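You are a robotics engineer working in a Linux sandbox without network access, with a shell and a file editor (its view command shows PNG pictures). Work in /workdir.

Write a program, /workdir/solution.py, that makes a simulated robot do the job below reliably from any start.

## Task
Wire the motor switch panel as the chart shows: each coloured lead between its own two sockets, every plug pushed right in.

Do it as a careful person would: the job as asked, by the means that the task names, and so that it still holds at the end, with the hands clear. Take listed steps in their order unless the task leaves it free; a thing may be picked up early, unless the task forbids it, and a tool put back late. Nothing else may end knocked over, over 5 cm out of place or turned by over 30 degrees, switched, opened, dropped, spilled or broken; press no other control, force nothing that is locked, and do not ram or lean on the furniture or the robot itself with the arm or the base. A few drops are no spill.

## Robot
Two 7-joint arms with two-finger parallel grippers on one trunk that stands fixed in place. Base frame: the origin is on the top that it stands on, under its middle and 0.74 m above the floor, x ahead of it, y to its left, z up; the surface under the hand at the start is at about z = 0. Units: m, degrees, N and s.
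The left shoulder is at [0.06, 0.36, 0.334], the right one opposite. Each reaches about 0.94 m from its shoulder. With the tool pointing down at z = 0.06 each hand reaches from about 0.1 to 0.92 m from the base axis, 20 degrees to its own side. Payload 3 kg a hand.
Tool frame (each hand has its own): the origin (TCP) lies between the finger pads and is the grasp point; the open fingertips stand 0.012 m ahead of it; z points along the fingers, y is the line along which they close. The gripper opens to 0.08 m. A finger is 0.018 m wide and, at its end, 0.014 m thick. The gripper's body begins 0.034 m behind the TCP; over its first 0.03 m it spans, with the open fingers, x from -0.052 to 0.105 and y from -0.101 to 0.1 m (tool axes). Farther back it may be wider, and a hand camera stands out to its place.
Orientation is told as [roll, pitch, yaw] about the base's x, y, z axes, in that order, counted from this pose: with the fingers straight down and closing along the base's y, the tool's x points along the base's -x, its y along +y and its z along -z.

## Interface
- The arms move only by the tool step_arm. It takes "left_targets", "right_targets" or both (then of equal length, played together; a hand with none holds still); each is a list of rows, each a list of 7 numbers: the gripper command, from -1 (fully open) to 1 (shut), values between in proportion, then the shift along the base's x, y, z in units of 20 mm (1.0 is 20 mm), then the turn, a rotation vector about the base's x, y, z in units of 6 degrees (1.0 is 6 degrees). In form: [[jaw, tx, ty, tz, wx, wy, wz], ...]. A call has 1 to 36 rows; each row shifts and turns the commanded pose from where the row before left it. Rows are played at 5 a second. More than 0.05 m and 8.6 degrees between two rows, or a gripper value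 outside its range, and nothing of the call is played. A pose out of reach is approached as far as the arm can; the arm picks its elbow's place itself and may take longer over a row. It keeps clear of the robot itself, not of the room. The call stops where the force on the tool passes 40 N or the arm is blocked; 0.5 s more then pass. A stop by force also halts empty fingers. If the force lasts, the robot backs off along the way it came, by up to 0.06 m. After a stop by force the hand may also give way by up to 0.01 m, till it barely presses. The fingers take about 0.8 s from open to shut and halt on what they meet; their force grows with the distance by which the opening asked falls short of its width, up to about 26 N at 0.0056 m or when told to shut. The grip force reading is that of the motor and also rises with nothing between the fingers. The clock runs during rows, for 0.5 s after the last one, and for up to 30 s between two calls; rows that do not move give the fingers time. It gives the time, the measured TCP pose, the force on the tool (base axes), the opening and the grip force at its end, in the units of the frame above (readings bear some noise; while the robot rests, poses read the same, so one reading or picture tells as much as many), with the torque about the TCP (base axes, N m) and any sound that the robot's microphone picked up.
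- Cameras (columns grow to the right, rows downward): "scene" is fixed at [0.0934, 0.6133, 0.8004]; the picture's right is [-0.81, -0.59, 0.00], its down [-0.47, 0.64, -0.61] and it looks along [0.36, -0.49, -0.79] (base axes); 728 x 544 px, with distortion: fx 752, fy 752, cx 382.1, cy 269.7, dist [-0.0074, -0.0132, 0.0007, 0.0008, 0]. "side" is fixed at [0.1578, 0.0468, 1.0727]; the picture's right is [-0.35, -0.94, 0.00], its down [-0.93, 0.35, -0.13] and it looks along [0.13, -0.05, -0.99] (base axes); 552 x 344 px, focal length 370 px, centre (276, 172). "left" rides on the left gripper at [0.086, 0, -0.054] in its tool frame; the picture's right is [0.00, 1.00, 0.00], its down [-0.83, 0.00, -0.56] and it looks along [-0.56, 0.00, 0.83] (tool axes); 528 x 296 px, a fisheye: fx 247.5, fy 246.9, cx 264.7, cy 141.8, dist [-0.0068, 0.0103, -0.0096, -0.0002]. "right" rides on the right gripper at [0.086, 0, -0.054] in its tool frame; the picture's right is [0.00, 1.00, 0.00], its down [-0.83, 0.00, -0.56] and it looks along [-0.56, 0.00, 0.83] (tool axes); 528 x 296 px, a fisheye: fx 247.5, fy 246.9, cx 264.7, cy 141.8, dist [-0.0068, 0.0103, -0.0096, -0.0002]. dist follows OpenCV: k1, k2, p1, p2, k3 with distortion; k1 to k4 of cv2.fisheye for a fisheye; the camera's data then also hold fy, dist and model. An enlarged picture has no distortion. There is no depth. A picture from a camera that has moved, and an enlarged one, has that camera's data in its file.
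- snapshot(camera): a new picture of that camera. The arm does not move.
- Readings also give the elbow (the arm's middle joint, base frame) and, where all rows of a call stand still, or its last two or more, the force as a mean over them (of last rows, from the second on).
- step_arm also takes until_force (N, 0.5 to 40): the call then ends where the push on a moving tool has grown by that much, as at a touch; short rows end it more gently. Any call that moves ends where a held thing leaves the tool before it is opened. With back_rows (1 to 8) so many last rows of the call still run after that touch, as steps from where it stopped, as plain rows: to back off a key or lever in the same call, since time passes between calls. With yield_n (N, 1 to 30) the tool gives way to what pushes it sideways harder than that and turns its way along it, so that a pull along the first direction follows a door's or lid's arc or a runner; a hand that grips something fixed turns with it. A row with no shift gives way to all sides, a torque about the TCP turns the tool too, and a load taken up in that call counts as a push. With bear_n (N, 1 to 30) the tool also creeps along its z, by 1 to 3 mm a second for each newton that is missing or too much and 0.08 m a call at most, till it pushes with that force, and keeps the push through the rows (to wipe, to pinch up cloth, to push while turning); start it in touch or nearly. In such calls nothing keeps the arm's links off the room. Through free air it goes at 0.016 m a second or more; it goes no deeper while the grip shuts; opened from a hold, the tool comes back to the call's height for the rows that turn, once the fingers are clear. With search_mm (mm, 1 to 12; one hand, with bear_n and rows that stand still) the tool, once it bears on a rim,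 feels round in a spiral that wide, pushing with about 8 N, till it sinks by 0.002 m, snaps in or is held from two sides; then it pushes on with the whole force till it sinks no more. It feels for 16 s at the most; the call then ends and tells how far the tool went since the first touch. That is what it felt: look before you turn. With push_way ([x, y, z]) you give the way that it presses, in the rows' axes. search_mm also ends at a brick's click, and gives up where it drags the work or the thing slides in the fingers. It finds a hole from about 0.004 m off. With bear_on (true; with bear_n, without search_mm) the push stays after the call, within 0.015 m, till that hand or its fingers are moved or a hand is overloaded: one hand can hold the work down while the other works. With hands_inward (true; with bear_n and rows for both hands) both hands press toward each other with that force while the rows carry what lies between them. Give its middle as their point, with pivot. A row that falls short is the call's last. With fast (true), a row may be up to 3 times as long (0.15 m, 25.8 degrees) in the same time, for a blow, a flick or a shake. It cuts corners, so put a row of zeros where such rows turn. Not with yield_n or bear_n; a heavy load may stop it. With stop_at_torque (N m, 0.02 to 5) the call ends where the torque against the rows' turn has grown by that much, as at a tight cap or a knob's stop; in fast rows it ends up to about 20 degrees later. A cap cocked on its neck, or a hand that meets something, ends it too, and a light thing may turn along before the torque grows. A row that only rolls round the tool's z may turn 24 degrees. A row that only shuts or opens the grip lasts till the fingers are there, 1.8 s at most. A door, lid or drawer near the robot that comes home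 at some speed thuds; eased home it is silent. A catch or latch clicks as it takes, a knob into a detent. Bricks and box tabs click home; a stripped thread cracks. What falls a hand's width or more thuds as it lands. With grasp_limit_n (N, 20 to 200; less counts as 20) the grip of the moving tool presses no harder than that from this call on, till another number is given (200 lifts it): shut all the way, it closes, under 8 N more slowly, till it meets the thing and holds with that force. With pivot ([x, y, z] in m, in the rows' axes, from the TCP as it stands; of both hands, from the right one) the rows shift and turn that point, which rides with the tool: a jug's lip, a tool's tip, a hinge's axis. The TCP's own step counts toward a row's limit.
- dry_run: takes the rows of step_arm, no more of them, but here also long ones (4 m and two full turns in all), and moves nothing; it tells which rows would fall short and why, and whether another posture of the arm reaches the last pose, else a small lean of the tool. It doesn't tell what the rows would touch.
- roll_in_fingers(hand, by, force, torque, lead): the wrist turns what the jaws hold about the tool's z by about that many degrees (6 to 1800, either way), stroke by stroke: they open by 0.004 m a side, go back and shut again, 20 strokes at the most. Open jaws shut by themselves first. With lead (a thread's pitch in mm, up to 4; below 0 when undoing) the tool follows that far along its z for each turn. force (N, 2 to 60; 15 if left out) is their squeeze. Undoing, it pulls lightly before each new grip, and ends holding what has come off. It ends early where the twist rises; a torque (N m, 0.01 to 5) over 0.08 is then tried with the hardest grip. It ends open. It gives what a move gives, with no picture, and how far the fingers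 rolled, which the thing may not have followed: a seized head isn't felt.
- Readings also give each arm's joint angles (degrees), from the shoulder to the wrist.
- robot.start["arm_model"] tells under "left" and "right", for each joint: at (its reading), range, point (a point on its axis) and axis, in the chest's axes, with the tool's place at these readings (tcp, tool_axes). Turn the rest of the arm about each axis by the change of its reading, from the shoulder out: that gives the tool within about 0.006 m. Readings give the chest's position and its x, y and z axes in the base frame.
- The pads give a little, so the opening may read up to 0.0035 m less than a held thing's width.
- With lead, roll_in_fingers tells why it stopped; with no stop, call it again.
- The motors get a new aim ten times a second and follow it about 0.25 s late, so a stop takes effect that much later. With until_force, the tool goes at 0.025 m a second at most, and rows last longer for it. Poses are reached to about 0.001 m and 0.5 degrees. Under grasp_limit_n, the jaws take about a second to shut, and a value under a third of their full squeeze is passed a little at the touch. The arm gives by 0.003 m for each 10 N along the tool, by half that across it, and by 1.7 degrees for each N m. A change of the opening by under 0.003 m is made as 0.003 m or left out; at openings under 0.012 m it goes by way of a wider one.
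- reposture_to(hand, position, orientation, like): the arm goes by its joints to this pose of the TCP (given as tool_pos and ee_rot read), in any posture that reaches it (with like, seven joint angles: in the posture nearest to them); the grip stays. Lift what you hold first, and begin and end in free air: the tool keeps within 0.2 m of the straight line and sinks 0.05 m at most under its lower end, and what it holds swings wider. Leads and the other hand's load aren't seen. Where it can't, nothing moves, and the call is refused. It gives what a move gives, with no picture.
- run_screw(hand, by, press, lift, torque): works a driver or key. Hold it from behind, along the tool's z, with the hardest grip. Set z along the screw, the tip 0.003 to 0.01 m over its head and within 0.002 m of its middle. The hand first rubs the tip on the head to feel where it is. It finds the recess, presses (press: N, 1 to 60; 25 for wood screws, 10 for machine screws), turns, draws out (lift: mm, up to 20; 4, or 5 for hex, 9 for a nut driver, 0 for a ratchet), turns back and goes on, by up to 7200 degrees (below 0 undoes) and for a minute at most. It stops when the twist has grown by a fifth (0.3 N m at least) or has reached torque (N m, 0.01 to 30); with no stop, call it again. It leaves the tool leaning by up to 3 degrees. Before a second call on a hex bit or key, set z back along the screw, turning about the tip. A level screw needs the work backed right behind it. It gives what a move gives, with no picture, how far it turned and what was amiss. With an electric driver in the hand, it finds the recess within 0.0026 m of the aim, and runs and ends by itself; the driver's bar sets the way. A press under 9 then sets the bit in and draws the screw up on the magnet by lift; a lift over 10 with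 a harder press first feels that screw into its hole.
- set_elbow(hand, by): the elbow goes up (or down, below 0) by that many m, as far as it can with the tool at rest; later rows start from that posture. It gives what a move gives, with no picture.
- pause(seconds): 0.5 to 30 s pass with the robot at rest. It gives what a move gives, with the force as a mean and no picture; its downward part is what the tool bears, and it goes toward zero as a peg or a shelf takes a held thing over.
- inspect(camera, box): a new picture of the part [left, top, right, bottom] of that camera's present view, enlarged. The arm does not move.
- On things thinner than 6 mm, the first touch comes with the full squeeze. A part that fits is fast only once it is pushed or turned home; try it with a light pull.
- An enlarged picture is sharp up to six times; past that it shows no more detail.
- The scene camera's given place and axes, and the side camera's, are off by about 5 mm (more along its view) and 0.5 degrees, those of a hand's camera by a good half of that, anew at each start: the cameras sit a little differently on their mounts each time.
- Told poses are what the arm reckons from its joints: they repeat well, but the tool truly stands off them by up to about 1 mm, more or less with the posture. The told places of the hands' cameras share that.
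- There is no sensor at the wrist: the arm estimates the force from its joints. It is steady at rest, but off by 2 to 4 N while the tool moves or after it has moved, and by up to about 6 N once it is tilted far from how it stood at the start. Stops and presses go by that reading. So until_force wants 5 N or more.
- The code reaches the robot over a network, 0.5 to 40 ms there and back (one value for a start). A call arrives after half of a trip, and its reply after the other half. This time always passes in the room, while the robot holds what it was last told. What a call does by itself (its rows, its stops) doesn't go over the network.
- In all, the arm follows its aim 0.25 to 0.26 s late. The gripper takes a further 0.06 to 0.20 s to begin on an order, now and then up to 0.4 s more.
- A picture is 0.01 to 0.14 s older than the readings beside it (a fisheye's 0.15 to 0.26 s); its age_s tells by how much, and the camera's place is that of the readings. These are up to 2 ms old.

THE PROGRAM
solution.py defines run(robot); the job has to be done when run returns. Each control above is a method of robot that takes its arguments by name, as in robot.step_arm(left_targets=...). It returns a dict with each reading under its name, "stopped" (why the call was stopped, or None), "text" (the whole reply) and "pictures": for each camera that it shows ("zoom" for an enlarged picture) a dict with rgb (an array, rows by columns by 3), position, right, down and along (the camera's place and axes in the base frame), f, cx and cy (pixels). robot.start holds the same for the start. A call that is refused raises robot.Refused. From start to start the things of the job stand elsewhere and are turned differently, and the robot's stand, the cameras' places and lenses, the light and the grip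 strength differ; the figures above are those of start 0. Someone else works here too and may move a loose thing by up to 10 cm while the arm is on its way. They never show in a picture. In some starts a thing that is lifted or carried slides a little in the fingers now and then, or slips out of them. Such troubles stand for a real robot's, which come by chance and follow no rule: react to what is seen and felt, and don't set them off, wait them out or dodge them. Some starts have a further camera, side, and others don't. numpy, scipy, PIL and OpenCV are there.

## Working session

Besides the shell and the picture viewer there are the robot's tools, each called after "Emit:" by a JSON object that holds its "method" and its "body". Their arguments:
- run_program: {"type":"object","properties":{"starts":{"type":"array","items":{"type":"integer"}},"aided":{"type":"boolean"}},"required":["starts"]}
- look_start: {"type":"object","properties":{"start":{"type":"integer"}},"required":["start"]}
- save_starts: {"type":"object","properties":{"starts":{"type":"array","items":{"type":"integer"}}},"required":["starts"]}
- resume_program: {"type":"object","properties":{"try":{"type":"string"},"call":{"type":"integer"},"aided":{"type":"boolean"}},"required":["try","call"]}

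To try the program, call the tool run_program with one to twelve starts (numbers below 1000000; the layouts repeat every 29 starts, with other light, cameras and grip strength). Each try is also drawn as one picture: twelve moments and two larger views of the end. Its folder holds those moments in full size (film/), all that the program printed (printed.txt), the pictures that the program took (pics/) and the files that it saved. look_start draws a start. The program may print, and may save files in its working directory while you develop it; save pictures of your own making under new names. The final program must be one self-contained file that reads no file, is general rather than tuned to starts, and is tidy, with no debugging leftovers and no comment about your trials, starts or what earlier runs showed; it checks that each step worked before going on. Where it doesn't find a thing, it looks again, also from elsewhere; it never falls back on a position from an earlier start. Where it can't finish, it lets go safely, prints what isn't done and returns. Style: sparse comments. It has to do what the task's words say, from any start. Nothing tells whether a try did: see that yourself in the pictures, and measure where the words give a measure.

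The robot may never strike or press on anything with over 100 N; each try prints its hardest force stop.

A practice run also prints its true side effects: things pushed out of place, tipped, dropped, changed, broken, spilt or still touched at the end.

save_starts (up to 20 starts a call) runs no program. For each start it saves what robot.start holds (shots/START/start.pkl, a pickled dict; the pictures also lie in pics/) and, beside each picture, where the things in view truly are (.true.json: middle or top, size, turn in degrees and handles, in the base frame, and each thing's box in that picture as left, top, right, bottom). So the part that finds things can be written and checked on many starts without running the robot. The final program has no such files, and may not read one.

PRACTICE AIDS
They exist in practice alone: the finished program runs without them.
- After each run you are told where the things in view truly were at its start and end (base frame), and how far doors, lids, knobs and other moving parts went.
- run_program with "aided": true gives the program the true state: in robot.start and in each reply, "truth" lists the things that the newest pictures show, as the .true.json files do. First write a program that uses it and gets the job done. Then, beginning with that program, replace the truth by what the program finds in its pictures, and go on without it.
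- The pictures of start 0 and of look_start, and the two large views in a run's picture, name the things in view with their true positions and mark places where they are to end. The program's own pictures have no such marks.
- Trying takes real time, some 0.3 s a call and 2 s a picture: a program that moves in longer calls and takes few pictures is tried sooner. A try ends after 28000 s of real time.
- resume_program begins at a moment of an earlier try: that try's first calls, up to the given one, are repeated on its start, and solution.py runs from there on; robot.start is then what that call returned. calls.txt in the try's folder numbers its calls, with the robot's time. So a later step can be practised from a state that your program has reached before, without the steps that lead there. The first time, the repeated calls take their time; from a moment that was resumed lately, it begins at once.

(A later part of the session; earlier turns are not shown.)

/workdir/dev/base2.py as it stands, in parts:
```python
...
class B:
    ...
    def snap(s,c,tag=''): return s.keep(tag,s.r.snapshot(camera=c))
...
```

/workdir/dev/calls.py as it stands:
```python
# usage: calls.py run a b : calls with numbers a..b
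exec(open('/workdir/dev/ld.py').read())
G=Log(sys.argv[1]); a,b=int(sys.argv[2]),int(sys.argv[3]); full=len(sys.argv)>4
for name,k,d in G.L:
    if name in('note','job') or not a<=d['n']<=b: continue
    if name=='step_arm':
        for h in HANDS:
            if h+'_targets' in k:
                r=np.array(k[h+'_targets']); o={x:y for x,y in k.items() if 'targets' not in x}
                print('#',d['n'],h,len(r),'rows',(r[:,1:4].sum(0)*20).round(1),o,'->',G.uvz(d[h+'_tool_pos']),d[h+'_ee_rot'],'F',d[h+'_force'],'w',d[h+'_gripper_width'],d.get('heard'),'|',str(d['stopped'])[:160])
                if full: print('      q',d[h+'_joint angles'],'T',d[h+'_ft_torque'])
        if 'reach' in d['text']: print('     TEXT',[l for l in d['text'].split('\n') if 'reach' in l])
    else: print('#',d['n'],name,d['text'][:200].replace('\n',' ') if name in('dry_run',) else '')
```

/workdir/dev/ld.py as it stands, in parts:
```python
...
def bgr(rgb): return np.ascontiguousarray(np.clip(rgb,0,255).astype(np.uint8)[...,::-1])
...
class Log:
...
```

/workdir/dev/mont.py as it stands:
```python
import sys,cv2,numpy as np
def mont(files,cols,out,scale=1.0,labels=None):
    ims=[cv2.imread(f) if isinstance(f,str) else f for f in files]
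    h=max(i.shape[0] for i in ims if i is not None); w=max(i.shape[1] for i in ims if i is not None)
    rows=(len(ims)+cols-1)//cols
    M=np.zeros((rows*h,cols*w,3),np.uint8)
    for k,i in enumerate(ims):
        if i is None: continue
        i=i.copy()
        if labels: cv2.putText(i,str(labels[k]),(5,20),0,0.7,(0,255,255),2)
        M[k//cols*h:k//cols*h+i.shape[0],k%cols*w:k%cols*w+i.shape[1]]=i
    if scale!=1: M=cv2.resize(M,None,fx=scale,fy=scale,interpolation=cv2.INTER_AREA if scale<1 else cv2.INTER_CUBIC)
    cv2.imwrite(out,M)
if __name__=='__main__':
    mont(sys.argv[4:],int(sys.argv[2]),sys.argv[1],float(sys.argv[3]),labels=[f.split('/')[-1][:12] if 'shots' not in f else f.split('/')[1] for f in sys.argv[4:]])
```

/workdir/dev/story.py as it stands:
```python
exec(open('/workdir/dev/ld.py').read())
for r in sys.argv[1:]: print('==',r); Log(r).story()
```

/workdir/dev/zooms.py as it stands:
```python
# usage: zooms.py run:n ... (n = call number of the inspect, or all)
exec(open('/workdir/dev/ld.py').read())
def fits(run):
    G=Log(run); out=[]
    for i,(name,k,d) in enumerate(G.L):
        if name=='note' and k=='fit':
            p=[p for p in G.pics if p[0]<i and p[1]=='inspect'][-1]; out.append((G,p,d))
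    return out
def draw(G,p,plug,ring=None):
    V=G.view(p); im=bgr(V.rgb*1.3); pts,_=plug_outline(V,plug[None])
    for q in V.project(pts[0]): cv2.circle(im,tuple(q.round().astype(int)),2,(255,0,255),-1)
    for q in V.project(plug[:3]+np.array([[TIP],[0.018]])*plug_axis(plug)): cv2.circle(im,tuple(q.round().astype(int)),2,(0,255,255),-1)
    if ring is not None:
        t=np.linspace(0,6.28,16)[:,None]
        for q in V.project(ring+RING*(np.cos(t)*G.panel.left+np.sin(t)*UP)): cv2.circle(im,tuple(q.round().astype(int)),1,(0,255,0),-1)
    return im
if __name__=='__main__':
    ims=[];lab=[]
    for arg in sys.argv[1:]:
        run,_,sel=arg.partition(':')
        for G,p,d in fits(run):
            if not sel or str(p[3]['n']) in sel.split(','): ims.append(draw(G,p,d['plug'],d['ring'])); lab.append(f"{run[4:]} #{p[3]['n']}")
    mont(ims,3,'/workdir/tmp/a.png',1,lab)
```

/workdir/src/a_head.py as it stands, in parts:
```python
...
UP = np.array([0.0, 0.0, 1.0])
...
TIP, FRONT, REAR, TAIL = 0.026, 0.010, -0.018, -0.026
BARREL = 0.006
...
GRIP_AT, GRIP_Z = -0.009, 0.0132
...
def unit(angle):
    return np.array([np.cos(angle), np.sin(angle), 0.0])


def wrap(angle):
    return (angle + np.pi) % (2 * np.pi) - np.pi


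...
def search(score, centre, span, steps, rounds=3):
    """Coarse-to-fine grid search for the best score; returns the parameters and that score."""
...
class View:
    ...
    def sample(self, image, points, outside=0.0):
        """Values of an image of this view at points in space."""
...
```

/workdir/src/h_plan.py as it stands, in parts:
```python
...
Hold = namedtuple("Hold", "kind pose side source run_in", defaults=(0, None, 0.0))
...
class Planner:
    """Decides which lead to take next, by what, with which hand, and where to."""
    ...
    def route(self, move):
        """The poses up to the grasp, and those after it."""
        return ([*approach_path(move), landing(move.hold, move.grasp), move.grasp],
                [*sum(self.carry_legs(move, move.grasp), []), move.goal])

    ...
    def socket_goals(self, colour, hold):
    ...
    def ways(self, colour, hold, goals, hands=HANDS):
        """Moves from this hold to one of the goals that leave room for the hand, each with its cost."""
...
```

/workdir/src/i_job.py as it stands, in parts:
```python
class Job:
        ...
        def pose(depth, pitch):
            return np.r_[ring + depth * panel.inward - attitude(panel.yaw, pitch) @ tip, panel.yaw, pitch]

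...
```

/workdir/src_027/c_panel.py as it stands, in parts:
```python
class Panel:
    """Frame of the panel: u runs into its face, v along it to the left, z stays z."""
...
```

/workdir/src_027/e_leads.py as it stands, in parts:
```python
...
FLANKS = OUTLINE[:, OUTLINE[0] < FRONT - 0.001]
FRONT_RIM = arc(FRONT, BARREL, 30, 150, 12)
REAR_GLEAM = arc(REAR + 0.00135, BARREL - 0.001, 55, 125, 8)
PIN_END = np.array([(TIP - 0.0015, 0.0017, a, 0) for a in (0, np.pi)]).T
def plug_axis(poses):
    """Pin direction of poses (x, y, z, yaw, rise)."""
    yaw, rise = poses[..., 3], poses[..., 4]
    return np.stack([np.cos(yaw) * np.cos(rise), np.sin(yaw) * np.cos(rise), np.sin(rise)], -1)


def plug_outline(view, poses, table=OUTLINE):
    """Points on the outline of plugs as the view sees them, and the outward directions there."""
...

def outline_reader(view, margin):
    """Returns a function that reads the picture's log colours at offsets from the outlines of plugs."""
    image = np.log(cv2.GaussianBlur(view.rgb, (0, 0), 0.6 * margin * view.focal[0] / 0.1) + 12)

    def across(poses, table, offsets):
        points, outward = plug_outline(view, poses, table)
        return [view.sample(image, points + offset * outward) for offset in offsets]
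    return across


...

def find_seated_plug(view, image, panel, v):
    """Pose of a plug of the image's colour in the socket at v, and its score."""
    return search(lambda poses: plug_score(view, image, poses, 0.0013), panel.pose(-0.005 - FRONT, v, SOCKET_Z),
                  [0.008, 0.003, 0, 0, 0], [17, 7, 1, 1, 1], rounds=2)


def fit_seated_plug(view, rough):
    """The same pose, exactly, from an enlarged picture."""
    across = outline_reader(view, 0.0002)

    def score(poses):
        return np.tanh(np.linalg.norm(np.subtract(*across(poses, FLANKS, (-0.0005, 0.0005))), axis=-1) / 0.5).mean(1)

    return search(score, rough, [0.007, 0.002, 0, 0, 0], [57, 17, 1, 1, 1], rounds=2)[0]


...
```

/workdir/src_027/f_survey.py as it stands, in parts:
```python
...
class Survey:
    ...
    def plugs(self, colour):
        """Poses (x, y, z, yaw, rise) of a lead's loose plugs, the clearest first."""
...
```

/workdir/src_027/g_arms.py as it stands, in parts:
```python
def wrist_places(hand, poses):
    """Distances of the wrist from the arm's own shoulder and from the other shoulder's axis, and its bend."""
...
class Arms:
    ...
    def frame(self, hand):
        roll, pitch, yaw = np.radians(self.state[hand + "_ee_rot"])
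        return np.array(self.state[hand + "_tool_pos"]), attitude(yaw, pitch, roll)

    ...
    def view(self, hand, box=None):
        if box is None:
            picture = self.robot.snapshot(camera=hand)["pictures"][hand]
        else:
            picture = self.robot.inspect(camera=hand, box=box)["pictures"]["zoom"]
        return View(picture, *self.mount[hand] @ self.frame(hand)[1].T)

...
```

```bash
cd /workdir; python3 - <<'EOF'
exec(open('/workdir/dev/ld.py').read())
import os
P={}
for r in sorted(os.listdir('/workdir/runs')):
    if r[:3]>='021' and os.path.exists(f'/workdir/runs/{r}/log.pkl'):
        try: G=Log(r)
        except Exception: continue
        P[int(r.split('start')[1])%29]=np.round(G.job['panel'][:2],2).tolist()
g={}
for k,v in sorted(P.items()): g.setdefault(tuple(v),[]).append(k)
for k in sorted(g): print(k,g[k])
EOF
cat dev/shim.py; cat dev/h_pull.py | head -30
```

```text
(0.38, -0.04) [1]
(0.38, 0.06) [27]
(0.43, -0.14) [2, 24, 25]
(0.43, -0.09) [3, 12]
(0.43, -0.04) [0, 4, 5, 6, 8, 9, 11, 13, 15, 16, 17, 18, 19, 20, 21, 22, 23]
(0.43, 0.01) [10, 14, 28]
(0.43, 0.06) [7]
(0.43, 0.11) [26]


# ---- dev shim
import pickle as _pk, time as _tm, traceback as _tb
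_LOG=[]
def NOTE(_t,**k): _LOG.append(("note",_t,k))
class _Proxy:
    def __init__(s,r): s._r=r; s.start=r.start; s.Refused=r.Refused; s.n=0; s.t=0
    def __getattr__(s,name):
        f=getattr(s._r,name)
        def g(**k):
            r=f(**k); s.n+=1; d=dict(r); d['n']=s.n
            if 'pictures' in d:
                d['pictures']={c:{**{a:b for a,b in p.items() if a!='rgb'},'jpg':cv2.imencode('.jpg',p['rgb'],[cv2.IMWRITE_JPEG_QUALITY,97])[1]} for c,p in d['pictures'].items()}
            _LOG.append((name,k,d)); return r
        return g
_run=run
_init=Job.__init__
def _keep(s,r): _init(s,r); globals()['_JOB']=s
Job.__init__=_keep
def run(robot):
    try: _run(_Proxy(robot))
    except Exception: print(_tb.format_exc()[-1500:])
    j=_JOB; _LOG.append(('job',0,dict(mount=j.arms.mount,panel=j.panel and (*j.panel.origin[:2],j.panel.yaw),table=j.table,filled=j.planner and j.planner.filled,wiring=j.planner and j.planner.wiring)))
    _pk.dump(_LOG,open('log.pkl','wb'))


_adv=Job.advance
def _advance(s,failures):
    if s.is_wired() and not getattr(s,'pulled',False):
        s.pulled=True; arms,pl=s.arms,s.planner; print('wired at',arms.state['time_s'])
        rng=np.random.default_rng(int(abs(arms.robot.start['left_tool_pos'][0]+s.arms.state['time_s'])*1e4))
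        for socket in map(int,rng.choice(12,2,replace=False)):
            s.audit(); print('proud before',s.proud)
            move=s.first_in_reach(pl.ways(pl.filled[socket],pl.seated_hold(socket),[Goal(0,-TIP,SOCKETS[socket],socket)]))
            if not move: print('cannot reach',socket); continue
            s.approach(move); s.pick(move); h=move.hand; x0=arms.frame(h)[0][0]
            for i in range(16):
                arms.play({h:[arms.shifted(h,-0.0007*s.panel.inward)]})
                if x0-arms.frame(h)[0][0]>0.0018: break
            s.push(h,0.0); print('pulled',socket,round((x0-arms.frame(h)[0][0])*1000,1)); s.let_go(h)
    return _adv(s,failures)
Job.advance=_advance
_pa=Job.press_again
def _press(s,socket): print('press',socket,{k:round(float(v)*1000,1) for k,v in s.proud.items()}); _pa(s,socket)
Job.press_again=_press
```

```bash
cd /workdir; cat > dev/t_span.py <<'EOF'
exec(open('/workdir/dev/ld.py').read())
W=dict(red=[0,2],blue=[1,7],white=[3,4],yellow=[5,6],black=[8,10],green=[9,11])
if len(sys.argv)>1: exec(sys.argv[1])
pl=Planner(Panel(0.43,-0.141,0),W)
for filled,hold in (({9:'green'},Hold('plug',pl.panel.pose(-0.06,-0.211,BARREL),1)),({9:'green'},Hold('plug',pl.panel.pose(-0.086,-0.076,BARREL),1)),({},Hold('plug',pl.panel.pose(0.01,-0.45,BARREL),-1))):
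    pl.filled=filled
    for cost,m in pl.ways('green',hold,pl.socket_goals('green',hold),['right']):
        if m.socket!=11: continue
        path=sum(pl.route(m),[]); P=np.linspace(path[:-1],path[1:],5); sp=wrist_places('right',P)[0].min(0)
        print(round(cost,1),m.grasp[4],(sp*1000).round().astype(int).tolist()); print('      pitch',[round(p[4],2) for p in path])
    print()
EOF
python3 dev/t_span.py HOVER=0; python3 dev/calls.py 026_start2 290 318 q | cut -c1-200 | grep -v "^# [0-9]* left" | head -60
```

```text
inf -0.25 [251, 210, 215, 215, 252, 255, 257, 253, 219, 219]
      pitch [np.float64(0.2), np.float64(0.25), np.float64(-0.25), np.float64(-0.25), np.float64(0.15), np.float64(0.2), np.float64(0.2), np.float64(0.2), np.float64(0.15), np.float64(-0.25), np.float64(-0.25)]
inf -0.25 [248, 207, 212, 212, 252, 252, 255, 253, 216, 216]
      pitch [np.float64(0.2), np.float64(0.25), np.float64(-0.25), np.float64(-0.25), np.float64(0.2), np.float64(0.2), np.float64(0.2), np.float64(0.2), np.float64(0.15), np.float64(-0.25), np.float64(-0.25)]
inf -0.32 [247, 201, 209, 209, 254, 251, 251, 255, 211, 211]
      pitch [np.float64(0.2), np.float64(0.25), np.float64(-0.32), np.float64(-0.32), np.float64(0.18), np.float64(0.23), np.float64(0.18), np.float64(0.18), np.float64(0.18), np.float64(-0.32), np.float64(-0.32)]

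6.8 -0.25 [256, 220, 224, 224, 251, 251, 251, 251, 219, 219]
      pitch [np.float64(0.2), np.float64(0.25), np.float64(-0.25), np.float64(-0.25), np.float64(0.15), np.float64(0.15), np.float64(0.25), np.float64(0.2), np.float64(0.15), np.float64(-0.25), np.float64(-0.25)]
8.0 -0.25 [253, 218, 222, 222, 255, 256, 250, 250, 216, 216]
      pitch [np.float64(0.2), np.float64(0.25), np.float64(-0.25), np.float64(-0.25), np.float64(0.15), np.float64(0.2), np.float64(0.25), np.float64(0.2), np.float64(0.15), np.float64(-0.25), np.float64(-0.25)]
inf -0.32 [253, 212, 218, 218, 251, 252, 253, 256, 211, 211]
      pitch [np.float64(0.2), np.float64(0.25), np.float64(-0.32), np.float64(-0.32), np.float64(0.13), np.float64(0.18), np.float64(0.23), np.float64(0.23), np.float64(0.18), np.float64(-0.32), np.float64(-0.32)]

7.9 -0.25 [339, 331, 335, 320, 307, 306, 310, 338, 278, 278, 254, 252, 252, 250, 219, 219]
      pitch [np.float64(0.0), np.float64(0.0), np.float64(-0.25), np.float64(-0.25), np.float64(-0.25), np.float64(-0.25), np.float64(-0.25), np.float64(-0.25), np.float64(-0.25), np.float64(-0.25), np.float64(-0.25), np.float64(-0.25), np.float64(0.05), np.float64(0.25), np.float64(0.3), np.float64(-0.25), np.float64(-0.25)]
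9.2 -0.25 [336, 329, 333, 317, 305, 304, 308, 338, 278, 278, 252, 252, 254, 247, 216, 216]
      pitch [np.float64(0.0), np.float64(0.0), np.float64(-0.25), np.float64(-0.25), np.float64(-0.25), np.float64(-0.25), np.float64(-0.25), np.float64(-0.25), np.float64(-0.25), np.float64(-0.25), np.float64(-0.25), np.float64(-0.25), np.float64(0.1), np.float64(0.25), np.float64(0.3), np.float64(-0.25), np.float64(-0.25)]
inf -0.32 [335, 323, 326, 309, 295, 293, 296, 325, 262, 262, 257, 255, 249, 231, 208, 211]
      pitch [np.float64(0.0), np.float64(0.0), np.float64(-0.32), np.float64(-0.32), np.float64(-0.32), np.float64(-0.32), np.float64(-0.32), np.float64(-0.32), np.float64(-0.32), np.float64(-0.32), np.float64(-0.32), np.float64(-0.22), np.float64(0.08), np.float64(0.23), np.float64(0.23), np.float64(-0.32), np.float64(-0.32)]

# 290 right 10 rows [  0.5  -0.  -47.7] {'until_force': 10} -> [   9.7 -405.3   14. ] [-0.3, -14.4, -5.9] F [1.1, -1.9, -0.5] w 0.0205 None | None
      q [-26.2, 27.8, 9.5, 137.7, 112.2, -1.8, -124.8] T [0.17, 0.02, -0.06]
# 291 right 1 rows [0. 0. 0.] {} -> [   9.6 -405.2   13.9] [-0.3, -14.4, -5.9] F [0.7, -2.0, -0.5] w 0.0108 None | None
      q [-26.3, 27.8, 9.6, 137.8, 112.0, -1.8, -124.6] T [0.16, 0.02, -0.06]
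# 292 right 14 rows [ -0.    0.  319.7] {} -> [   9.6 -405.3  334.1] [-0.1, -14.2, -0.5] F [0.6, 0.8, -1.9] w 0.0108 None | None
      q [-35.5, -29.1, 7.0, 150.8, 14.0, 46.4, -37.1] T [-0.14, -0.05, -0.13]
# 293 right 19 rows [ -6.2 119.7   0. ] {} -> [   2.3 -285.1  333.7] [-0.1, -14.2, -0.5] F [0.8, 0.5, -2.2] w 0.0108 None | None
      q [-28.7, -40.5, 17.5, 158.0, 19.4, 48.6, -24.6] T [-0.02, -0.03, -0.17]
# 294 right 23 rows [ -49.8   25.4 -289.6] {} -> [ -48.  -260.2   44.7] [0.0, -14.4, -0.2] F [0.1, -1.3, -0.9] w 0.0108 None | None
      q [36.1, 28.8, -54.1, 167.5, -53.5, -32.7, 40.9] T [0.11, -0.01, -0.03]
# 295 inspect 
# 296 right 3 rows [ 5.  -0.3 11.9] {} -> [ -42.6 -260.2   56.9] [0.2, -17.2, -0.2] F [0.6, 0.1, -2.2] w 0.0108 None | None
      q [35.1, 24.8, -53.1, 169.8, -47.4, -32.5, 34.0] T [0.11, -0.03, 0.0]
# 297 right 1 rows [-0.  -1.3  0.6] {} -> [ -42.3 -261.7   56.7] [0.2, -17.2, -0.2] F [0.1, 0.9, -1.6] w 0.0108 None | None
      q [34.7, 24.9, -53.1, 169.7, -47.7, -32.5, 34.0] T [0.05, -0.02, -0.02]
# 298 right 5 rows [15.  -0.1  0. ] {'until_force': 13} -> [ -28.5 -261.2   56.7] [-0.1, -17.3, 0.0] F [-3.3, 3.8, -0.3] w 0.0104 None | None
      q [33.5, 24.6, -51.4, 167.5, -48.5, -30.7, 35.5] T [0.02, 0.06, 0.06]
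# 299 right 5 rows [15.  -0.1  0. ] {'until_force': 33} -> [ -20.  -260.9   56.3] [-0.1, -16.6, 0.0] F [-20.7, 4.3, 0.5] w 0.0104 snap | None
      q [31.5, 23.5, -49.6, 165.6, -50.7, -27.9, 37.3] T [0.09, 0.05, 0.07]
# 300 right 3 rows [-8.3  0.1  0. ] {} -> [ -20.1 -260.7   56.4] [-0.1, -17.3, -0.2] F [1.2, 3.0, -4.5] w 0.0104 None | None
      q [32.1, 24.1, -49.9, 166.0, -49.2, -29.3, 36.5] T [0.07, 0.0, 0.04]
# 301 right 1 rows [0. 0. 0.] {} -> [ -20.  -260.7   56.4] [0.0, -17.3, -0.2] F [-0.2, 0.3, -1.4] w 0.0205 None | None
      q [32.0, 24.1, -49.9, 166.0, -49.3, -29.3, 36.6] T [0.03, -0.08, -0.03]
# 302 right 2 rows [ 0.  0. 35.] {} -> [ -20.8 -262.1   91.9] [-0.1, -17.3, -0.2] F [0.4, -0.3, -1.2] w 0.0205 None | None
      q [35.2, 9.8, -56.4, 168.6, -52.7, -17.4, 34.0] T [0.1, 0.01, -0.05]
      q [39.1, -12.7, -5.3, 135.7, 12.3, 77.5, 28.8] T [0.23, -0.1, -0.19]
# 303 right 14 rows [-49.4  12.9 207. ] {} -> [ -70.9 -249.3  298.6] [0.0, 24.1, -0.3] F [0.1, 0.3, -2.9] w 0.0205 None | None
      q [18.5, -28.8, -21.6, 148.0, -9.6, 83.7, 5.0] T [-0.1, 0.15, -0.18]
# 304 snapshot 
# 305 snapshot 
# 306 dry_run every row is in reach
      q [8.7, -45.7, -48.6, 145.3, -34.3, 72.5, -17.9] T [0.1, -0.17, 0.0]
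# 307 right 14 rows [  -4.5  -89.2 -195. ] {} -> [ -74.1 -338.5  104.4] [-0.1, 8.6, -14.4] F [1.8, 0.0, -2.5] w 0.0205 None | None
      q [14.6, -6.6, -39.2, 165.5, -11.9, 28.7, 1.2] T [0.06, 0.25, -0.18]
# 308 snapshot 
# 309 dry_run every row is in reach
# 310 right 2 rows [ 10.4  -2.4 -42. ] {} -> [ -63.4 -340.9   62.6] [0.4, 2.9, -13.0] F [-1.0, -0.4, -1.0] w 0.0266 None | None
      q [16.4, 6.5, -33.1, 165.8, 18.1, 12.3, -21.4] T [-0.09, -0.23, -0.16]
# 311 right 10 rows [  0.   -0.7 -47.7] {'until_force': 10} -> [ -63.4 -341.2   14.6] [-0.1, -14.1, -13.0] F [1.6, -0.5, 0.2] w 0.0266 None | None
      q [29.6, 26.1, -34.8, 153.2, 128.4, 14.6, -115.4] T [0.26, 0.08, -0.1]
# 312 right 1 rows [0. 0. 0.] {} -> [ -63.5 -341.2   14.9] [-0.1, -14.1, -13.1] F [1.7, -0.5, 0.4] w 0.0101 None | None
      q [29.6, 26.0, -34.8, 153.2, 128.4, 14.6, -115.4] T [0.24, 0.04, -0.11]
# 313 right 21 rows [ 17.6 183.1  30.2] {} -> [ -47.2 -157.7   44.5] [0.0, -14.1, -0.5] F [-0.3, -0.1, -0.1] w 0.0101 None | None
      q [69.1, 21.6, -38.4, 154.6, 125.0, 6.4, -90.0] T [0.0, 0.0, -0.17]
# 314 inspect 
# 315 right 3 rows [ 4.7  0.2 13.7] {} -> [ -42.6 -157.4   58.3] [0.1, -14.9, -0.4] F [-0.1, 0.1, -1.0] w 0.0101 None | None
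      q [68.9, 18.4, -38.7, 155.0, 122.9, 4.0, -89.3] T [-0.08, -0.03, -0.13]
# 316 right 1 rows [-0.  -1.5  0.9] {} -> [ -42.7 -159.    59.3] [0.1, -14.9, -0.4] F [-0.3, 0.1, -1.8] w 0.0101 None | None
      q [68.8, 18.1, -38.8, 155.2, 122.7, 3.9, -89.4] T [-0.06, -0.08, -0.08]
# 317 right 5 rows [15.  -0.1  0. ] {'until_force': 13} -> [ -28.9 -158.9   58.8] [0.1, -14.8, -0.4] F [-3.8, 0.4, 0.1] w 0.0101 None | None
      q [65.7, 18.7, -36.7, 153.9, 117.9, 3.8, -85.5] T [0.07, 0.09, -0.01]
# 318 right 5 rows [15.  -0.1  0. ] {'until_force': 33} -> [ -22.2 -158.8   59.2] [0.0, -14.2, -0.3] F [-31.6, 3.2, 2.5] w 0.0101 snap | None
      q [63.1, 18.6, -34.4, 153.5, 112.7, 3.3, -80.9] T [-0.07, 0.13, -0.03]
```

```bash
cd /workdir; python3 dev/story.py 028_start33 | cut -c1-170 | sed -n '8,22p'; cat > dev/pairs.py <<'EOF'
exec(open('/workdir/dev/zooms.py').read().split("if __name__")[0])
def pairs(run):
    G=Log(run); out=[]
    for i,(name,k,d) in enumerate(G.L):
        if name not in('note','job'): last=d
        if name=='note' and k=='fit':
            P=[p for p in G.pics if p[0]<i and p[1]=='inspect'][-2:]
            T=[t for t in last.get('truth',[]) if t['name']==d['colour']+' plug']
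            out.append((G,P,d,min(T,key=lambda t:np.linalg.norm(t['centre']-d['plug'][:3])) if T else None,i))
    return out
if __name__=='__main__':
    ims=[];lab=[]
    for arg in sys.argv[1:]:
        run,_,sel=arg.partition(':')
        for G,P,d,t,i in pairs(run):
            if str(P[1][3]['n']) in sel.split(',') or d['colour'] in sel.split(','):
                a,b=G.view(P[1]).rgb,G.view(P[0]).rgb
                L=lambda x:np.log(cv2.GaussianBlur(x,(0,0),1.5)+12)
                ch=(L(b)-L(a))@[1,0,-1]
                ims+=[draw(G,P[1],d['plug'])[:420,130:400],bgr(b*1.3)[:420,130:400],bgr(np.dstack([128+ch*150]*3))[:420,130:400]]; lab+=[f"{run[4:]} {P[1][3]['n']}","",""]
    mont(ims,6,'/workdir/tmp/a.png',1,lab)
EOF
python3 dev/pairs.py 028_start33:white,black
```

```text
#130 t=215 yellow -> 5 left plug [-38.  37.] 19 hand 1 -0.25 goal  side -1 cost 3.4
     #137 fit d=[ 0.2 -0.4 -0.4] rise -7.7 q 0.78 ring [ 0.  -0.9] 0.59 err [ 0.12  0.53 -1.65] tilt 82 yaw 3
#151 t=244 white -> 4 right plug [-101.  324.] -7 hand -7 0.0 goal  side 1 cost 0.4
     #160 fit d=[-2.7  0.2 -1.5] rise -2.9 q 0.55 ring [-0.7 -0.5] 0.45 
       push 8.3 False F [-1.2, -0.7, 0.0] w 0.0099
       push 9.7 False F [-1.7, -0.1, 1.6] w 0.0099
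       push 10.1 False F [-2.9, -1.1, 2.9] w 0.0099
#188 t=296 white -> 3 right plug [-35. 124.] 15 hand 3 -0.25 goal  side -1 cost 4.3
     #195 fit d=[-1.5  0.1 -0. ] rise -2.7 q 0.62 ring [-0.8 -1.1] 0.53 
#209 t=324 black -> 8 left plug [ -62. -194.] -12 hand -12 0.0 goal  side -1 cost 0.2
#232 t=360 black -> 10 left plug [ -31. -184.] -20 hand -3 -0.32 goal  side 1 cost 5.8
     #239 fit d=[-0.3 -0.  -0.6] rise -6.0 q 0.56 ring [-0.1 -1.2] 0.58 err [-4.43  0.45 -0.66] tilt 90 yaw 1
     # 243 STOP/heard stopped in row 5 (left hand): it sank and bears again, or is held from two sides; the comm None
       search 7.1  F [-2.8, 1.4, 0.1] w 0.0099
       push 8.7 False F [-3.2, 2.5, 2.3] w 0.0099
```

View /workdir/tmp/a.png

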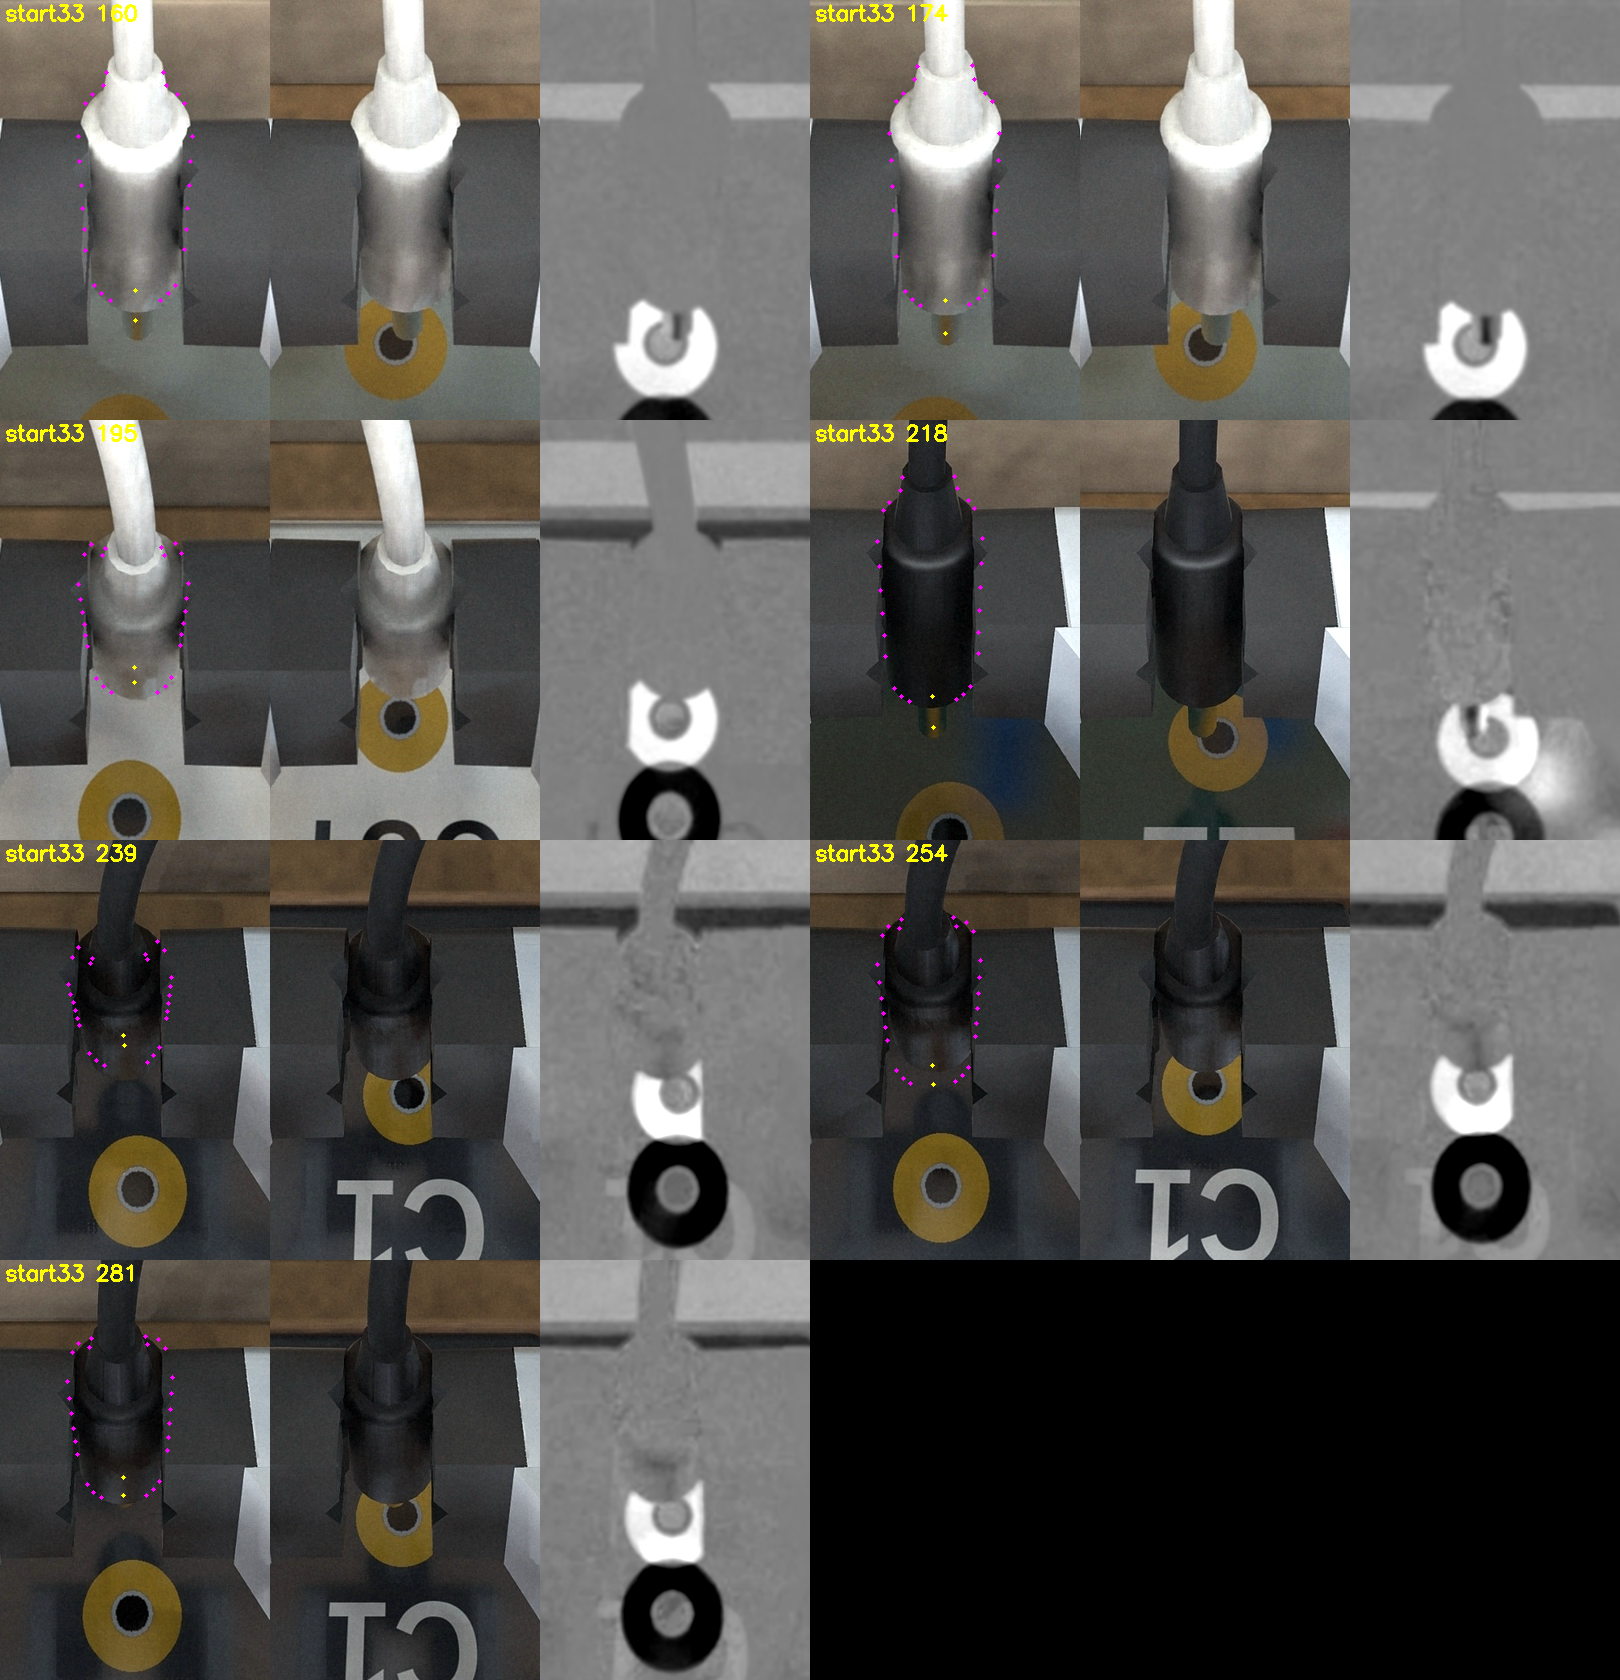

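```bash
cd /workdir; python3 - <<'EOF'
p='src/e_leads.py'; s=open(p).read()
old=s[s.index('def outline_reader'):s.index('def find_seated_plug')]
new='''def log_colours(view, margin):
    return np.log(cv2.GaussianBlur(view.rgb, (0, 0), 0.6 * margin * view.focal[0] / 0.1) + 12)


def across(view, image, poses, table, offsets):
    """Values of the image at these offsets from the outlines of plugs."""
    points, outward = plug_outline(view, poses, table)
    return [view.sample(image, points + offset * outward) for offset in offsets]


def fit_held_plug(view, backed, expected):
    """Pose of the plug between the pads, and how well its outline shows.
    In the picture backed the hand holds it before a gold ring, which sets off its front rim."""
    basis = np.zeros((4, 5))
    basis[:, :3] = [unit(expected[3]), unit(expected[3] + np.pi / 2), UP, -0.5 * GRIP_AT * UP]
    basis[3, 4] = 1
    weight = np.where((FLANKS[3] == 0) & (FLANKS[0] > -0.012), 0.3, 1.0)
    ray = (expected[:3] - view.origin) / np.linalg.norm(expected[:3] - view.origin)

    def scorer(margin):
        image = log_colours(view, margin)
        image = np.dstack([image, np.clip((log_colours(backed, margin) - image) @ np.float32([1, 0, -1]), 0, 0.6)])

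        def score(changes):
            poses = expected + changes @ basis
            flanks = np.subtract(*across(view, image, poses, FLANKS, (-margin, margin)))
            flanks = np.linalg.norm(flanks[..., :3], axis=-1)
            rim = np.subtract(*across(view, image, poses, FRONT_RIM, (margin, -margin)))
            front = np.linalg.norm(rim[..., :3].reshape(len(poses), 2, -1, 3).mean(2), axis=-1).min(1)
            inner, ridge, outer = across(view, image, poses, REAR_GLEAM, (-0.0007, 0, 0.0007))
            gleam = (ridge - 0.35 * inner - 0.65 * outer)[..., :3].mean((1, 2))
            gold = (np.subtract(*across(view, image, poses, PIN_END, (-0.001, 0.0012))) @ [1, 0, -1, 0]).min(1).clip(0)
            pin_shows = np.clip((np.arccos(plug_axis(poses) @ ray) - 0.5) / 0.12, 0, 1)
            doubt = np.log1p((changes / [0.004, 0.001, 0.001, 0.07]) ** 2) @ [0.02, 0.01, 0.04, 0.01]
            return (0.4 * np.tanh(flanks / 0.35) @ weight / weight.sum() + 0.3 * front / (front + 0.1)
                    + W_CUT * rim[..., 3].mean(1) + 0.3 * np.tanh(gleam / 0.25)
                    + 0.2 * pin_shows * (np.tanh(gold / 0.25) - 0.4) - doubt - 1.5 * changes[:, 3] ** 2)
        return score

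    change, _ = search(scorer(0.0005), np.zeros(4), [0.012, 0.0008, 0.005, 0.35], [17, 3, 21, 23], rounds=1)
    change, score = search(scorer(0.0003), change, [0.002, 0.0007, 0.001, 0.05], [9, 7, 9, 9], rounds=2)
    return expected + change @ basis, score


'''
s=s.replace(old,new)
s=s.replace('''    across = outline_reader(view, 0.0002)

    def score(poses):
        return np.tanh(np.linalg.norm(np.subtract(*across(poses, FLANKS, (-0.0005, 0.0005))), axis=-1) / 0.5).mean(1)
''','''    image = log_colours(view, 0.0002)

    def score(poses):
        edges = np.subtract(*across(view, image, poses, FLANKS, (-0.0005, 0.0005)))
        return np.tanh(np.linalg.norm(edges, axis=-1) / 0.5).mean(1)
''')
s=s.replace("def log_colours","W_CUT = 0.6\n\n\ndef log_colours")
open(p,'w').write(s)
EOF
cat > dev/t_pairfit.py <<'EOF'
exec(open('/workdir/dev/pairs.py').read().split("if __name__")[0])
import os
runs=[r for r in sorted(os.listdir('/workdir/runs')) if r[:3] in sys.argv[1].split(',')]
WS=eval(sys.argv[2]); R={w:[] for w in WS}
for run in runs:
    seen=Counter()
    for G,P,d,t,i in pairs(run):
        seen[d['colour']]+=1
        if seen[d['colour']]>4: continue
        if run[:3]=='028': backed,view=G.view(P[0]),G.view(P[1])
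        else: view,backed=G.view(P[0]),G.view(P[1])
        pos,ax=d['frame']; dirn=ax@d['held'][1]; exp=np.r_[pos+ax@d['held'][0],np.arctan2(dirn[1],dirn[0]),np.arcsin(dirn[2])]
        # the hand at the snap tells where the tip was in the tool
        h=d['hand']; snap=None
        for nm,k,e in G.L[i+1:]:
            if nm=='note' and k in('fit','plan'): break
            if nm=='step_arm' and 'snap' in str(e.get('heard')): snap=True
            elif nm=='step_arm' and snap is True: snap=G.frame(e,h)
        out=[]
        for w in WS:
            W_CUT=w; plug,q=fit_held_plug(view,backed,exp); tip=(plug[:3]+TIP*plug_axis(plug)-pos)@ax
            e=np.full(3,np.nan)
            if t is not None:
                rise=np.radians(t['tilt']-90)*(1 if abs(wrap(np.radians(t['yaw']+90)))<1 else -1)
                e=np.r_[(plug[:3]-t['centre'])[[0,2]]*1000,np.degrees(plug[4]-rise)]
            s=(snap[0]+snap[1]@tip-d['ring']-0.016*G.panel.inward)*1000 if isinstance(snap,tuple) else np.full(3,np.nan)
            out.append((e,s,q,np.degrees(plug[4]))); R[w].append(np.r_[e,s])
        if any(abs(o[3]-out[0][3])>1 or abs(o[0][2])>2.5 for o in out): print(run,P[1][3]['n'],d['colour'],d['socket'],' | '.join(f"rise {o[3]:.1f} err {o[0].round(1)} snap {o[1][[0,2]].round(1)} q{o[2]:.2f}" for o in out))
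for w in WS:
    a=np.array(R[w]); print(w,len(a),'rms',np.sqrt(np.nanmean(a**2,0)).round(2),'sd',np.nanstd(a,0).round(2),'max',np.nanmax(abs(a),0).round(1))
EOF
time python3 dev/t_pairfit.py 028 "(0,0.6,1.2)"
```

```text
Traceback (most recent call last):
  File "/workdir/dev/t_pairfit.py", line 1, in <module>
    exec(open('/workdir/dev/pairs.py').read().split("if __name__")[0])
    ~~~~^^^^^^^^^^^^^^^^^^^^^^^^^^^^^^^^^^^^^^^^^^^^^^^^^^^^^^^^^^^^^^
  File "<string>", line 1
    exec(open('/workdir/dev/zooms.py').read().split("
                                                    ^
SyntaxError: unterminated string literal (detected at line 1)

real	0m0.028s
user	0m0.024s
sys	0m0.004s
```

```bash
cd /workdir; sed -i '1s/.*/exec(open("\/workdir\/dev\/pairs.py").read().rsplit("if __name__",1)[0])/' dev/t_pairfit.py; time python3 dev/t_pairfit.py 028 "(0,0.6,1.2)"
```

```text
028_start2 76 blue 1 rise 1.0 err [ 0.9 -0.3  1. ] snap [ 0.8 -1. ] q0.97 | rise 0.4 err [ 0.7 -0.4  0.4] snap [ 0.6 -1.4] q1.06 | rise -0.1 err [ 0.4 -0.3 -0.1] snap [ 0.3 -1.5] q1.17
028_start20 76 blue 1 rise -0.7 err [-1.2 -0.4 -0.7] snap [0.3 0. ] q0.89 | rise -1.5 err [-0.9 -1.  -1.5] snap [ 0.7 -1. ] q0.98 | rise -1.8 err [-1.2 -0.9 -1.8] snap [ 0.3 -0.9] q1.10
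028_start20 179 white 3 rise -4.7 err [nan nan nan] snap [1.3 0. ] q0.53 | rise -6.3 err [nan nan nan] snap [ 0.6 -1. ] q0.64 | rise 4.9 err [nan nan nan] snap [-1.3  2.8] q0.73
028_start33 93 blue 1 rise -0.2 err [-2.3  0.3 -0.2] snap [0.7 0.2] q0.84 | rise -0.9 err [-1.8 -0.4 -0.9] snap [ 1.2 -0.8] q0.95 | rise -1.3 err [-2.1 -0.2 -1.3] snap [ 0.9 -0.8] q1.09
028_start33 116 yellow 6 rise -0.6 err [-2.1 -0.4 -0.6] snap [ 0.5 -0.4] q0.78 | rise -1.4 err [-3.   0.1 -1.4] snap [-0.4 -0.4] q0.87 | rise -1.7 err [-3.1  0.1 -1.7] snap [-0.6 -0.4] q0.97
028_start33 160 white 4 rise -2.9 err [nan nan nan] snap [nan nan] q0.55 | rise -1.1 err [nan nan nan] snap [nan nan] q0.64 | rise -1.4 err [nan nan nan] snap [nan nan] q0.74
028_start33 239 black 10 rise -5.8 err [-4.1 -0.7 -5.8] snap [nan nan] q0.56 | rise -3.5 err [-3.1 -0.3 -3.5] snap [nan nan] q0.68 | rise -3.5 err [-3.1 -0.3 -3.5] snap [nan nan] q0.82
028_start33 254 black 10 rise 5.1 err [-1.8  0.8  5.1] snap [nan nan] q0.59 | rise -0.2 err [-2.9 -0.5 -0.2] snap [nan nan] q0.69 | rise 0.1 err [-1.3 -1.   0.1] snap [nan nan] q0.82
028_start37 142 white 4 rise -2.7 err [nan nan nan] snap [-0.7 -2.6] q0.55 | rise 1.1 err [nan nan nan] snap [ 3.2 -1.1] q0.70 | rise 1.1 err [nan nan nan] snap [ 3.2 -1.1] q0.85
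028_start37 230 black 10 rise -2.7 err [-0.7 -0.6 -5.7] snap [-1.5 -0.8] q0.82 | rise -3.0 err [-0.7 -0.5 -6. ] snap [-1.5 -0.8] q0.97 | rise -2.7 err [-0.3 -0.7 -5.7] snap [-1.1 -0.8] q1.13
028_start55 182 white 3 rise -7.2 err [nan nan nan] snap [ 0.5 -1.5] q0.56 | rise -4.7 err [nan nan nan] snap [2.5 0.5] q0.60 | rise -4.2 err [nan nan nan] snap [4.2 0.4] q0.70
028_start55 226 black 10 rise 1.1 err [-0.   0.7  1.1] snap [-0.2 -0.4] q0.78 | rise -0.1 err [-0.4  0.7 -0.1] snap [-0.5 -1. ] q0.92 | rise -0.1 err [-0.4  0.7 -0.1] snap [-0.5 -1. ] q1.05
0 77 rms [1.74 0.65 1.37 1.89 0.27 0.82] sd [1.68 0.57 1.37 1.42 0.27 0.49] max [6.2 1.7 5.8 5.  0.8 2.6]
0.6 77 rms [1.62 0.72 1.08 2.01 0.24 0.94] sd [1.57 0.58 1.04 1.44 0.24 0.44] max [4.8 1.8 6.  5.1 0.7 2.1]
1.2 77 rms [1.57 0.75 1.07 2.02 0.24 1.  ] sd [1.53 0.6  1.02 1.48 0.24 0.62] max [4.8 1.9 5.7 5.1 0.7 2.8]
real	1m47.215s
user	1m45.684s
sys	0m0.878s
```

```bash
cd /workdir; python3 dev/calls.py 028_start33 159 180 | cut -c1-230;  python3 dev/calls.py 028_start33 238 252 | cut -c1-230
```

```text
# 159 right 4 rows [  0.   0. -14.] {} -> [-44.9  57.4  48.2] [0.2, -0.1, 0.1] F [-1.9, 0.9, 1.0] w 0.0099 None | None
# 160 inspect 
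# 161 right 3 rows [ 8.6 -0.9  8.3] {} -> [-35.8  57.1  57.6] [0.1, -3.0, 0.1] F [-1.3, 0.9, -0.2] w 0.0099 None | None
# 162 right 1 rows [ 0.  -1.1 -0.1] {} -> [-36.2  56.1  57. ] [0.1, -3.0, 0.1] F [-1.6, 0.7, -0.3] w 0.0099 None | None
# 163 right 5 rows [15.  0.  0.] {'until_force': 13} -> [-24.5  56.   56.3] [0.1, -2.9, 0.1] F [1.3, -0.3, -1.0] w 0.0099 None | stopped in row 5 (right hand): the force on the tool changed by as much as was asked; the commanded p
# 164 right 6 rows [18.1  0.   0. ] {'until_force': 33} -> [-24.   55.9  56.4] [-0.4, -2.2, 0.4] F [-1.2, -0.7, 0.0] w 0.0099 None | stopped in row 6 (right hand): the force on the tool changed by as much as was asked; the command
# 165 right 1 rows [-0.5 -0.   0. ] {} -> [-24.   55.8  56.3] [0.1, -2.4, 0.3] F [2.0, 0.0, -0.6] w 0.0099 None | None
# 166 right 1 rows [0. 0. 0.] {} -> [-24.9  56.1  56.5] [0.1, -2.4, 0.3] F [-1.6, 0.4, 0.3] w 0.0201 None | None
# 167 right 1 rows [0. 0. 0.] {} -> [-24.9  55.9  56.5] [0.1, -2.4, 0.3] F [-1.5, -0.5, 0.5] w 0.0099 None | None
# 168 right 7 rows [20.  0.  0.] {'until_force': 33} -> [-22.6  55.7  56.7] [-0.2, -1.9, 0.6] F [-1.7, -0.1, 1.6] w 0.0099 None | stopped in row 6 (right hand): the force on the tool changed by as much as was asked; the commanded 
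# 169 right 7 rows [22.5  0.   0. ] {'until_force': 33} -> [-22.1  55.6  57. ] [-0.4, -1.6, 0.7] F [-2.9, -1.1, 2.9] w 0.0099 None | stopped in row 5 (right hand): the force on the tool changed by as much as was asked; the command
# 170 right 5 rows [-18.1  -0.    0. ] {} -> [-39.8  56.1  56.1] [-0.4, -1.8, 0.9] F [-0.7, -0.2, -0.4] w 0.0099 None | None
# 171 right 3 rows [-4.8  1.4  6.2] {} -> [-44.7  57.5  62.5] [0.1, 0.0, 0.3] F [-1.5, 0.9, -0.5] w 0.0099 None | None
# 172 inspect 
# 173 right 4 rows [  0.   0. -14.] {} -> [-45.1  57.4  48.3] [0.1, 0.0, 0.4] F [-1.3, 0.9, -0.7] w 0.0099 None | None
# 174 inspect 
# 175 right 3 rows [ 6.8 -0.7 10.2] {} -> [-37.8  56.2  58.6] [-0.2, 0.6, 0.4] F [-0.8, 1.2, 0.2] w 0.0099 None | None
# 176 right 1 rows [ 0.  -0.1  0.6] {} -> [-38.   56.1  59.5] [-0.3, 0.6, 0.4] F [-1.3, 0.4, 0.2] w 0.0099 None | None
# 177 right 5 rows [15.  0.  0.] {'until_force': 13} -> [-23.9  55.9  58.2] [-0.4, 0.8, 0.3] F [-5.0, -3.2, 0.7] w 0.0099 None | None
# 178 right 5 rows [15.  0.  0.] {'until_force': 33} -> [-16.   55.8  58.2] [-0.4, 1.2, 0.4] F [-20.5, -3.8, 5.0] w 0.0099 snap | None
# 179 right 3 rows [-8.3 -0.   0. ] {} -> [-16.   55.8  58.1] [-0.1, 0.9, 0.2] F [-1.4, -1.9, -1.5] w 0.0099 None | None
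# 180 right 1 rows [0. 0. 0.] {} -> [-16.5  56.5  59.3] [-0.1, 0.9, 0.2] F [-0.4, 0.8, 0.5] w 0.0198 None | None
# 238 left 4 rows [  0.   0. -14.] {} -> [ -49.  -225.3   42.9] [0.1, -17.9, 0.1] F [-1.1, -0.3, 1.3] w 0.0099 None | None
# 239 inspect 
# 240 left 3 rows [ 6.4 -0.1 12.1] {} -> [ -42.8 -225.8   54.5] [0.3, -23.8, 0.1] F [-2.4, -0.5, -0.2] w 0.0099 None | None
# 241 left 1 rows [-0.   2.5  2.5] {} -> [ -43.2 -223.4   57.6] [0.3, -23.8, 0.1] F [-2.2, -1.0, 0.2] w 0.0099 None | None
# 242 left 5 rows [15.1  0.   0. ] {'until_force': 13} -> [ -42.7 -223.7   57.2] [0.3, -23.8, 0.1] F [-3.3, -1.7, 0.5] w 0.0099 None | stopped in row 3 (left hand): the force on the tool changed by as much as was asked; the comman
# 243 left 5 rows [0. 0. 0.] {'bear_n': 14, 'search_mm': 5, 'push_way': [0.9999998391819113, 0.0005671297484580438, 0.0]} -> [ -33.3 -224.1   57. ] [0.2, -22.5, 1.2] F [-2.8, 1.4, 0.1] w 0.0099 None | stopped in row 5 (left hand):
# 244 left 6 rows [18.9  0.   0. ] {'until_force': 33} -> [ -31.6 -224.3   57.4] [0.7, -21.8, 1.3] F [-3.2, 2.5, 2.3] w 0.0099 None | stopped in row 6 (left hand): the force on the tool changed by as much as was asked; the command
# 245 left 1 rows [-0.5 -0.   0. ] {} -> [ -31.7 -223.9   57.2] [0.0, -22.1, 1.2] F [-0.4, 1.0, 0.5] w 0.0099 None | None
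# 246 left 1 rows [0. 0. 0.] {} -> [ -32.8 -224.8   57. ] [0.0, -22.1, 1.1] F [-1.4, 0.9, 0.4] w 0.0198 None | None
# 247 left 1 rows [0. 0. 0.] {} -> [ -32.3 -224.6   57.3] [0.1, -22.1, 1.2] F [-2.8, 2.9, 0.8] w 0.0099 None | None
# 248 left 6 rows [19.6  0.   0. ] {'until_force': 33} -> [ -31.3 -224.9   57.5] [0.6, -21.4, 1.3] F [-4.2, 4.1, 0.5] w 0.0099 None | stopped in row 6 (left hand): the force on the tool changed by as much as was asked; the command
# 249 left 7 rows [23.2  0.   0. ] {'until_force': 33} -> [ -30.3 -224.9   58.1] [0.7, -20.7, 1.3] F [-2.3, 4.6, 2.3] w 0.0102 None | stopped in row 6 (left hand): the force on the tool passed its limit at 41 N (the readings are f
# 250 left 5 rows [-17.8  -0.    0. ] {} -> [ -47.8 -225.6   57.7] [0.2, -20.5, 1.0] F [0.4, -0.5, -0.4] w 0.0102 None | None
# 251 left 3 rows [-3.   1.9  0.3] {} -> [ -51.2 -223.2   58.1] [-0.2, -18.3, 0.1] F [-0.4, -1.6, -0.4] w 0.0102 None | None
# 252 inspect 
```

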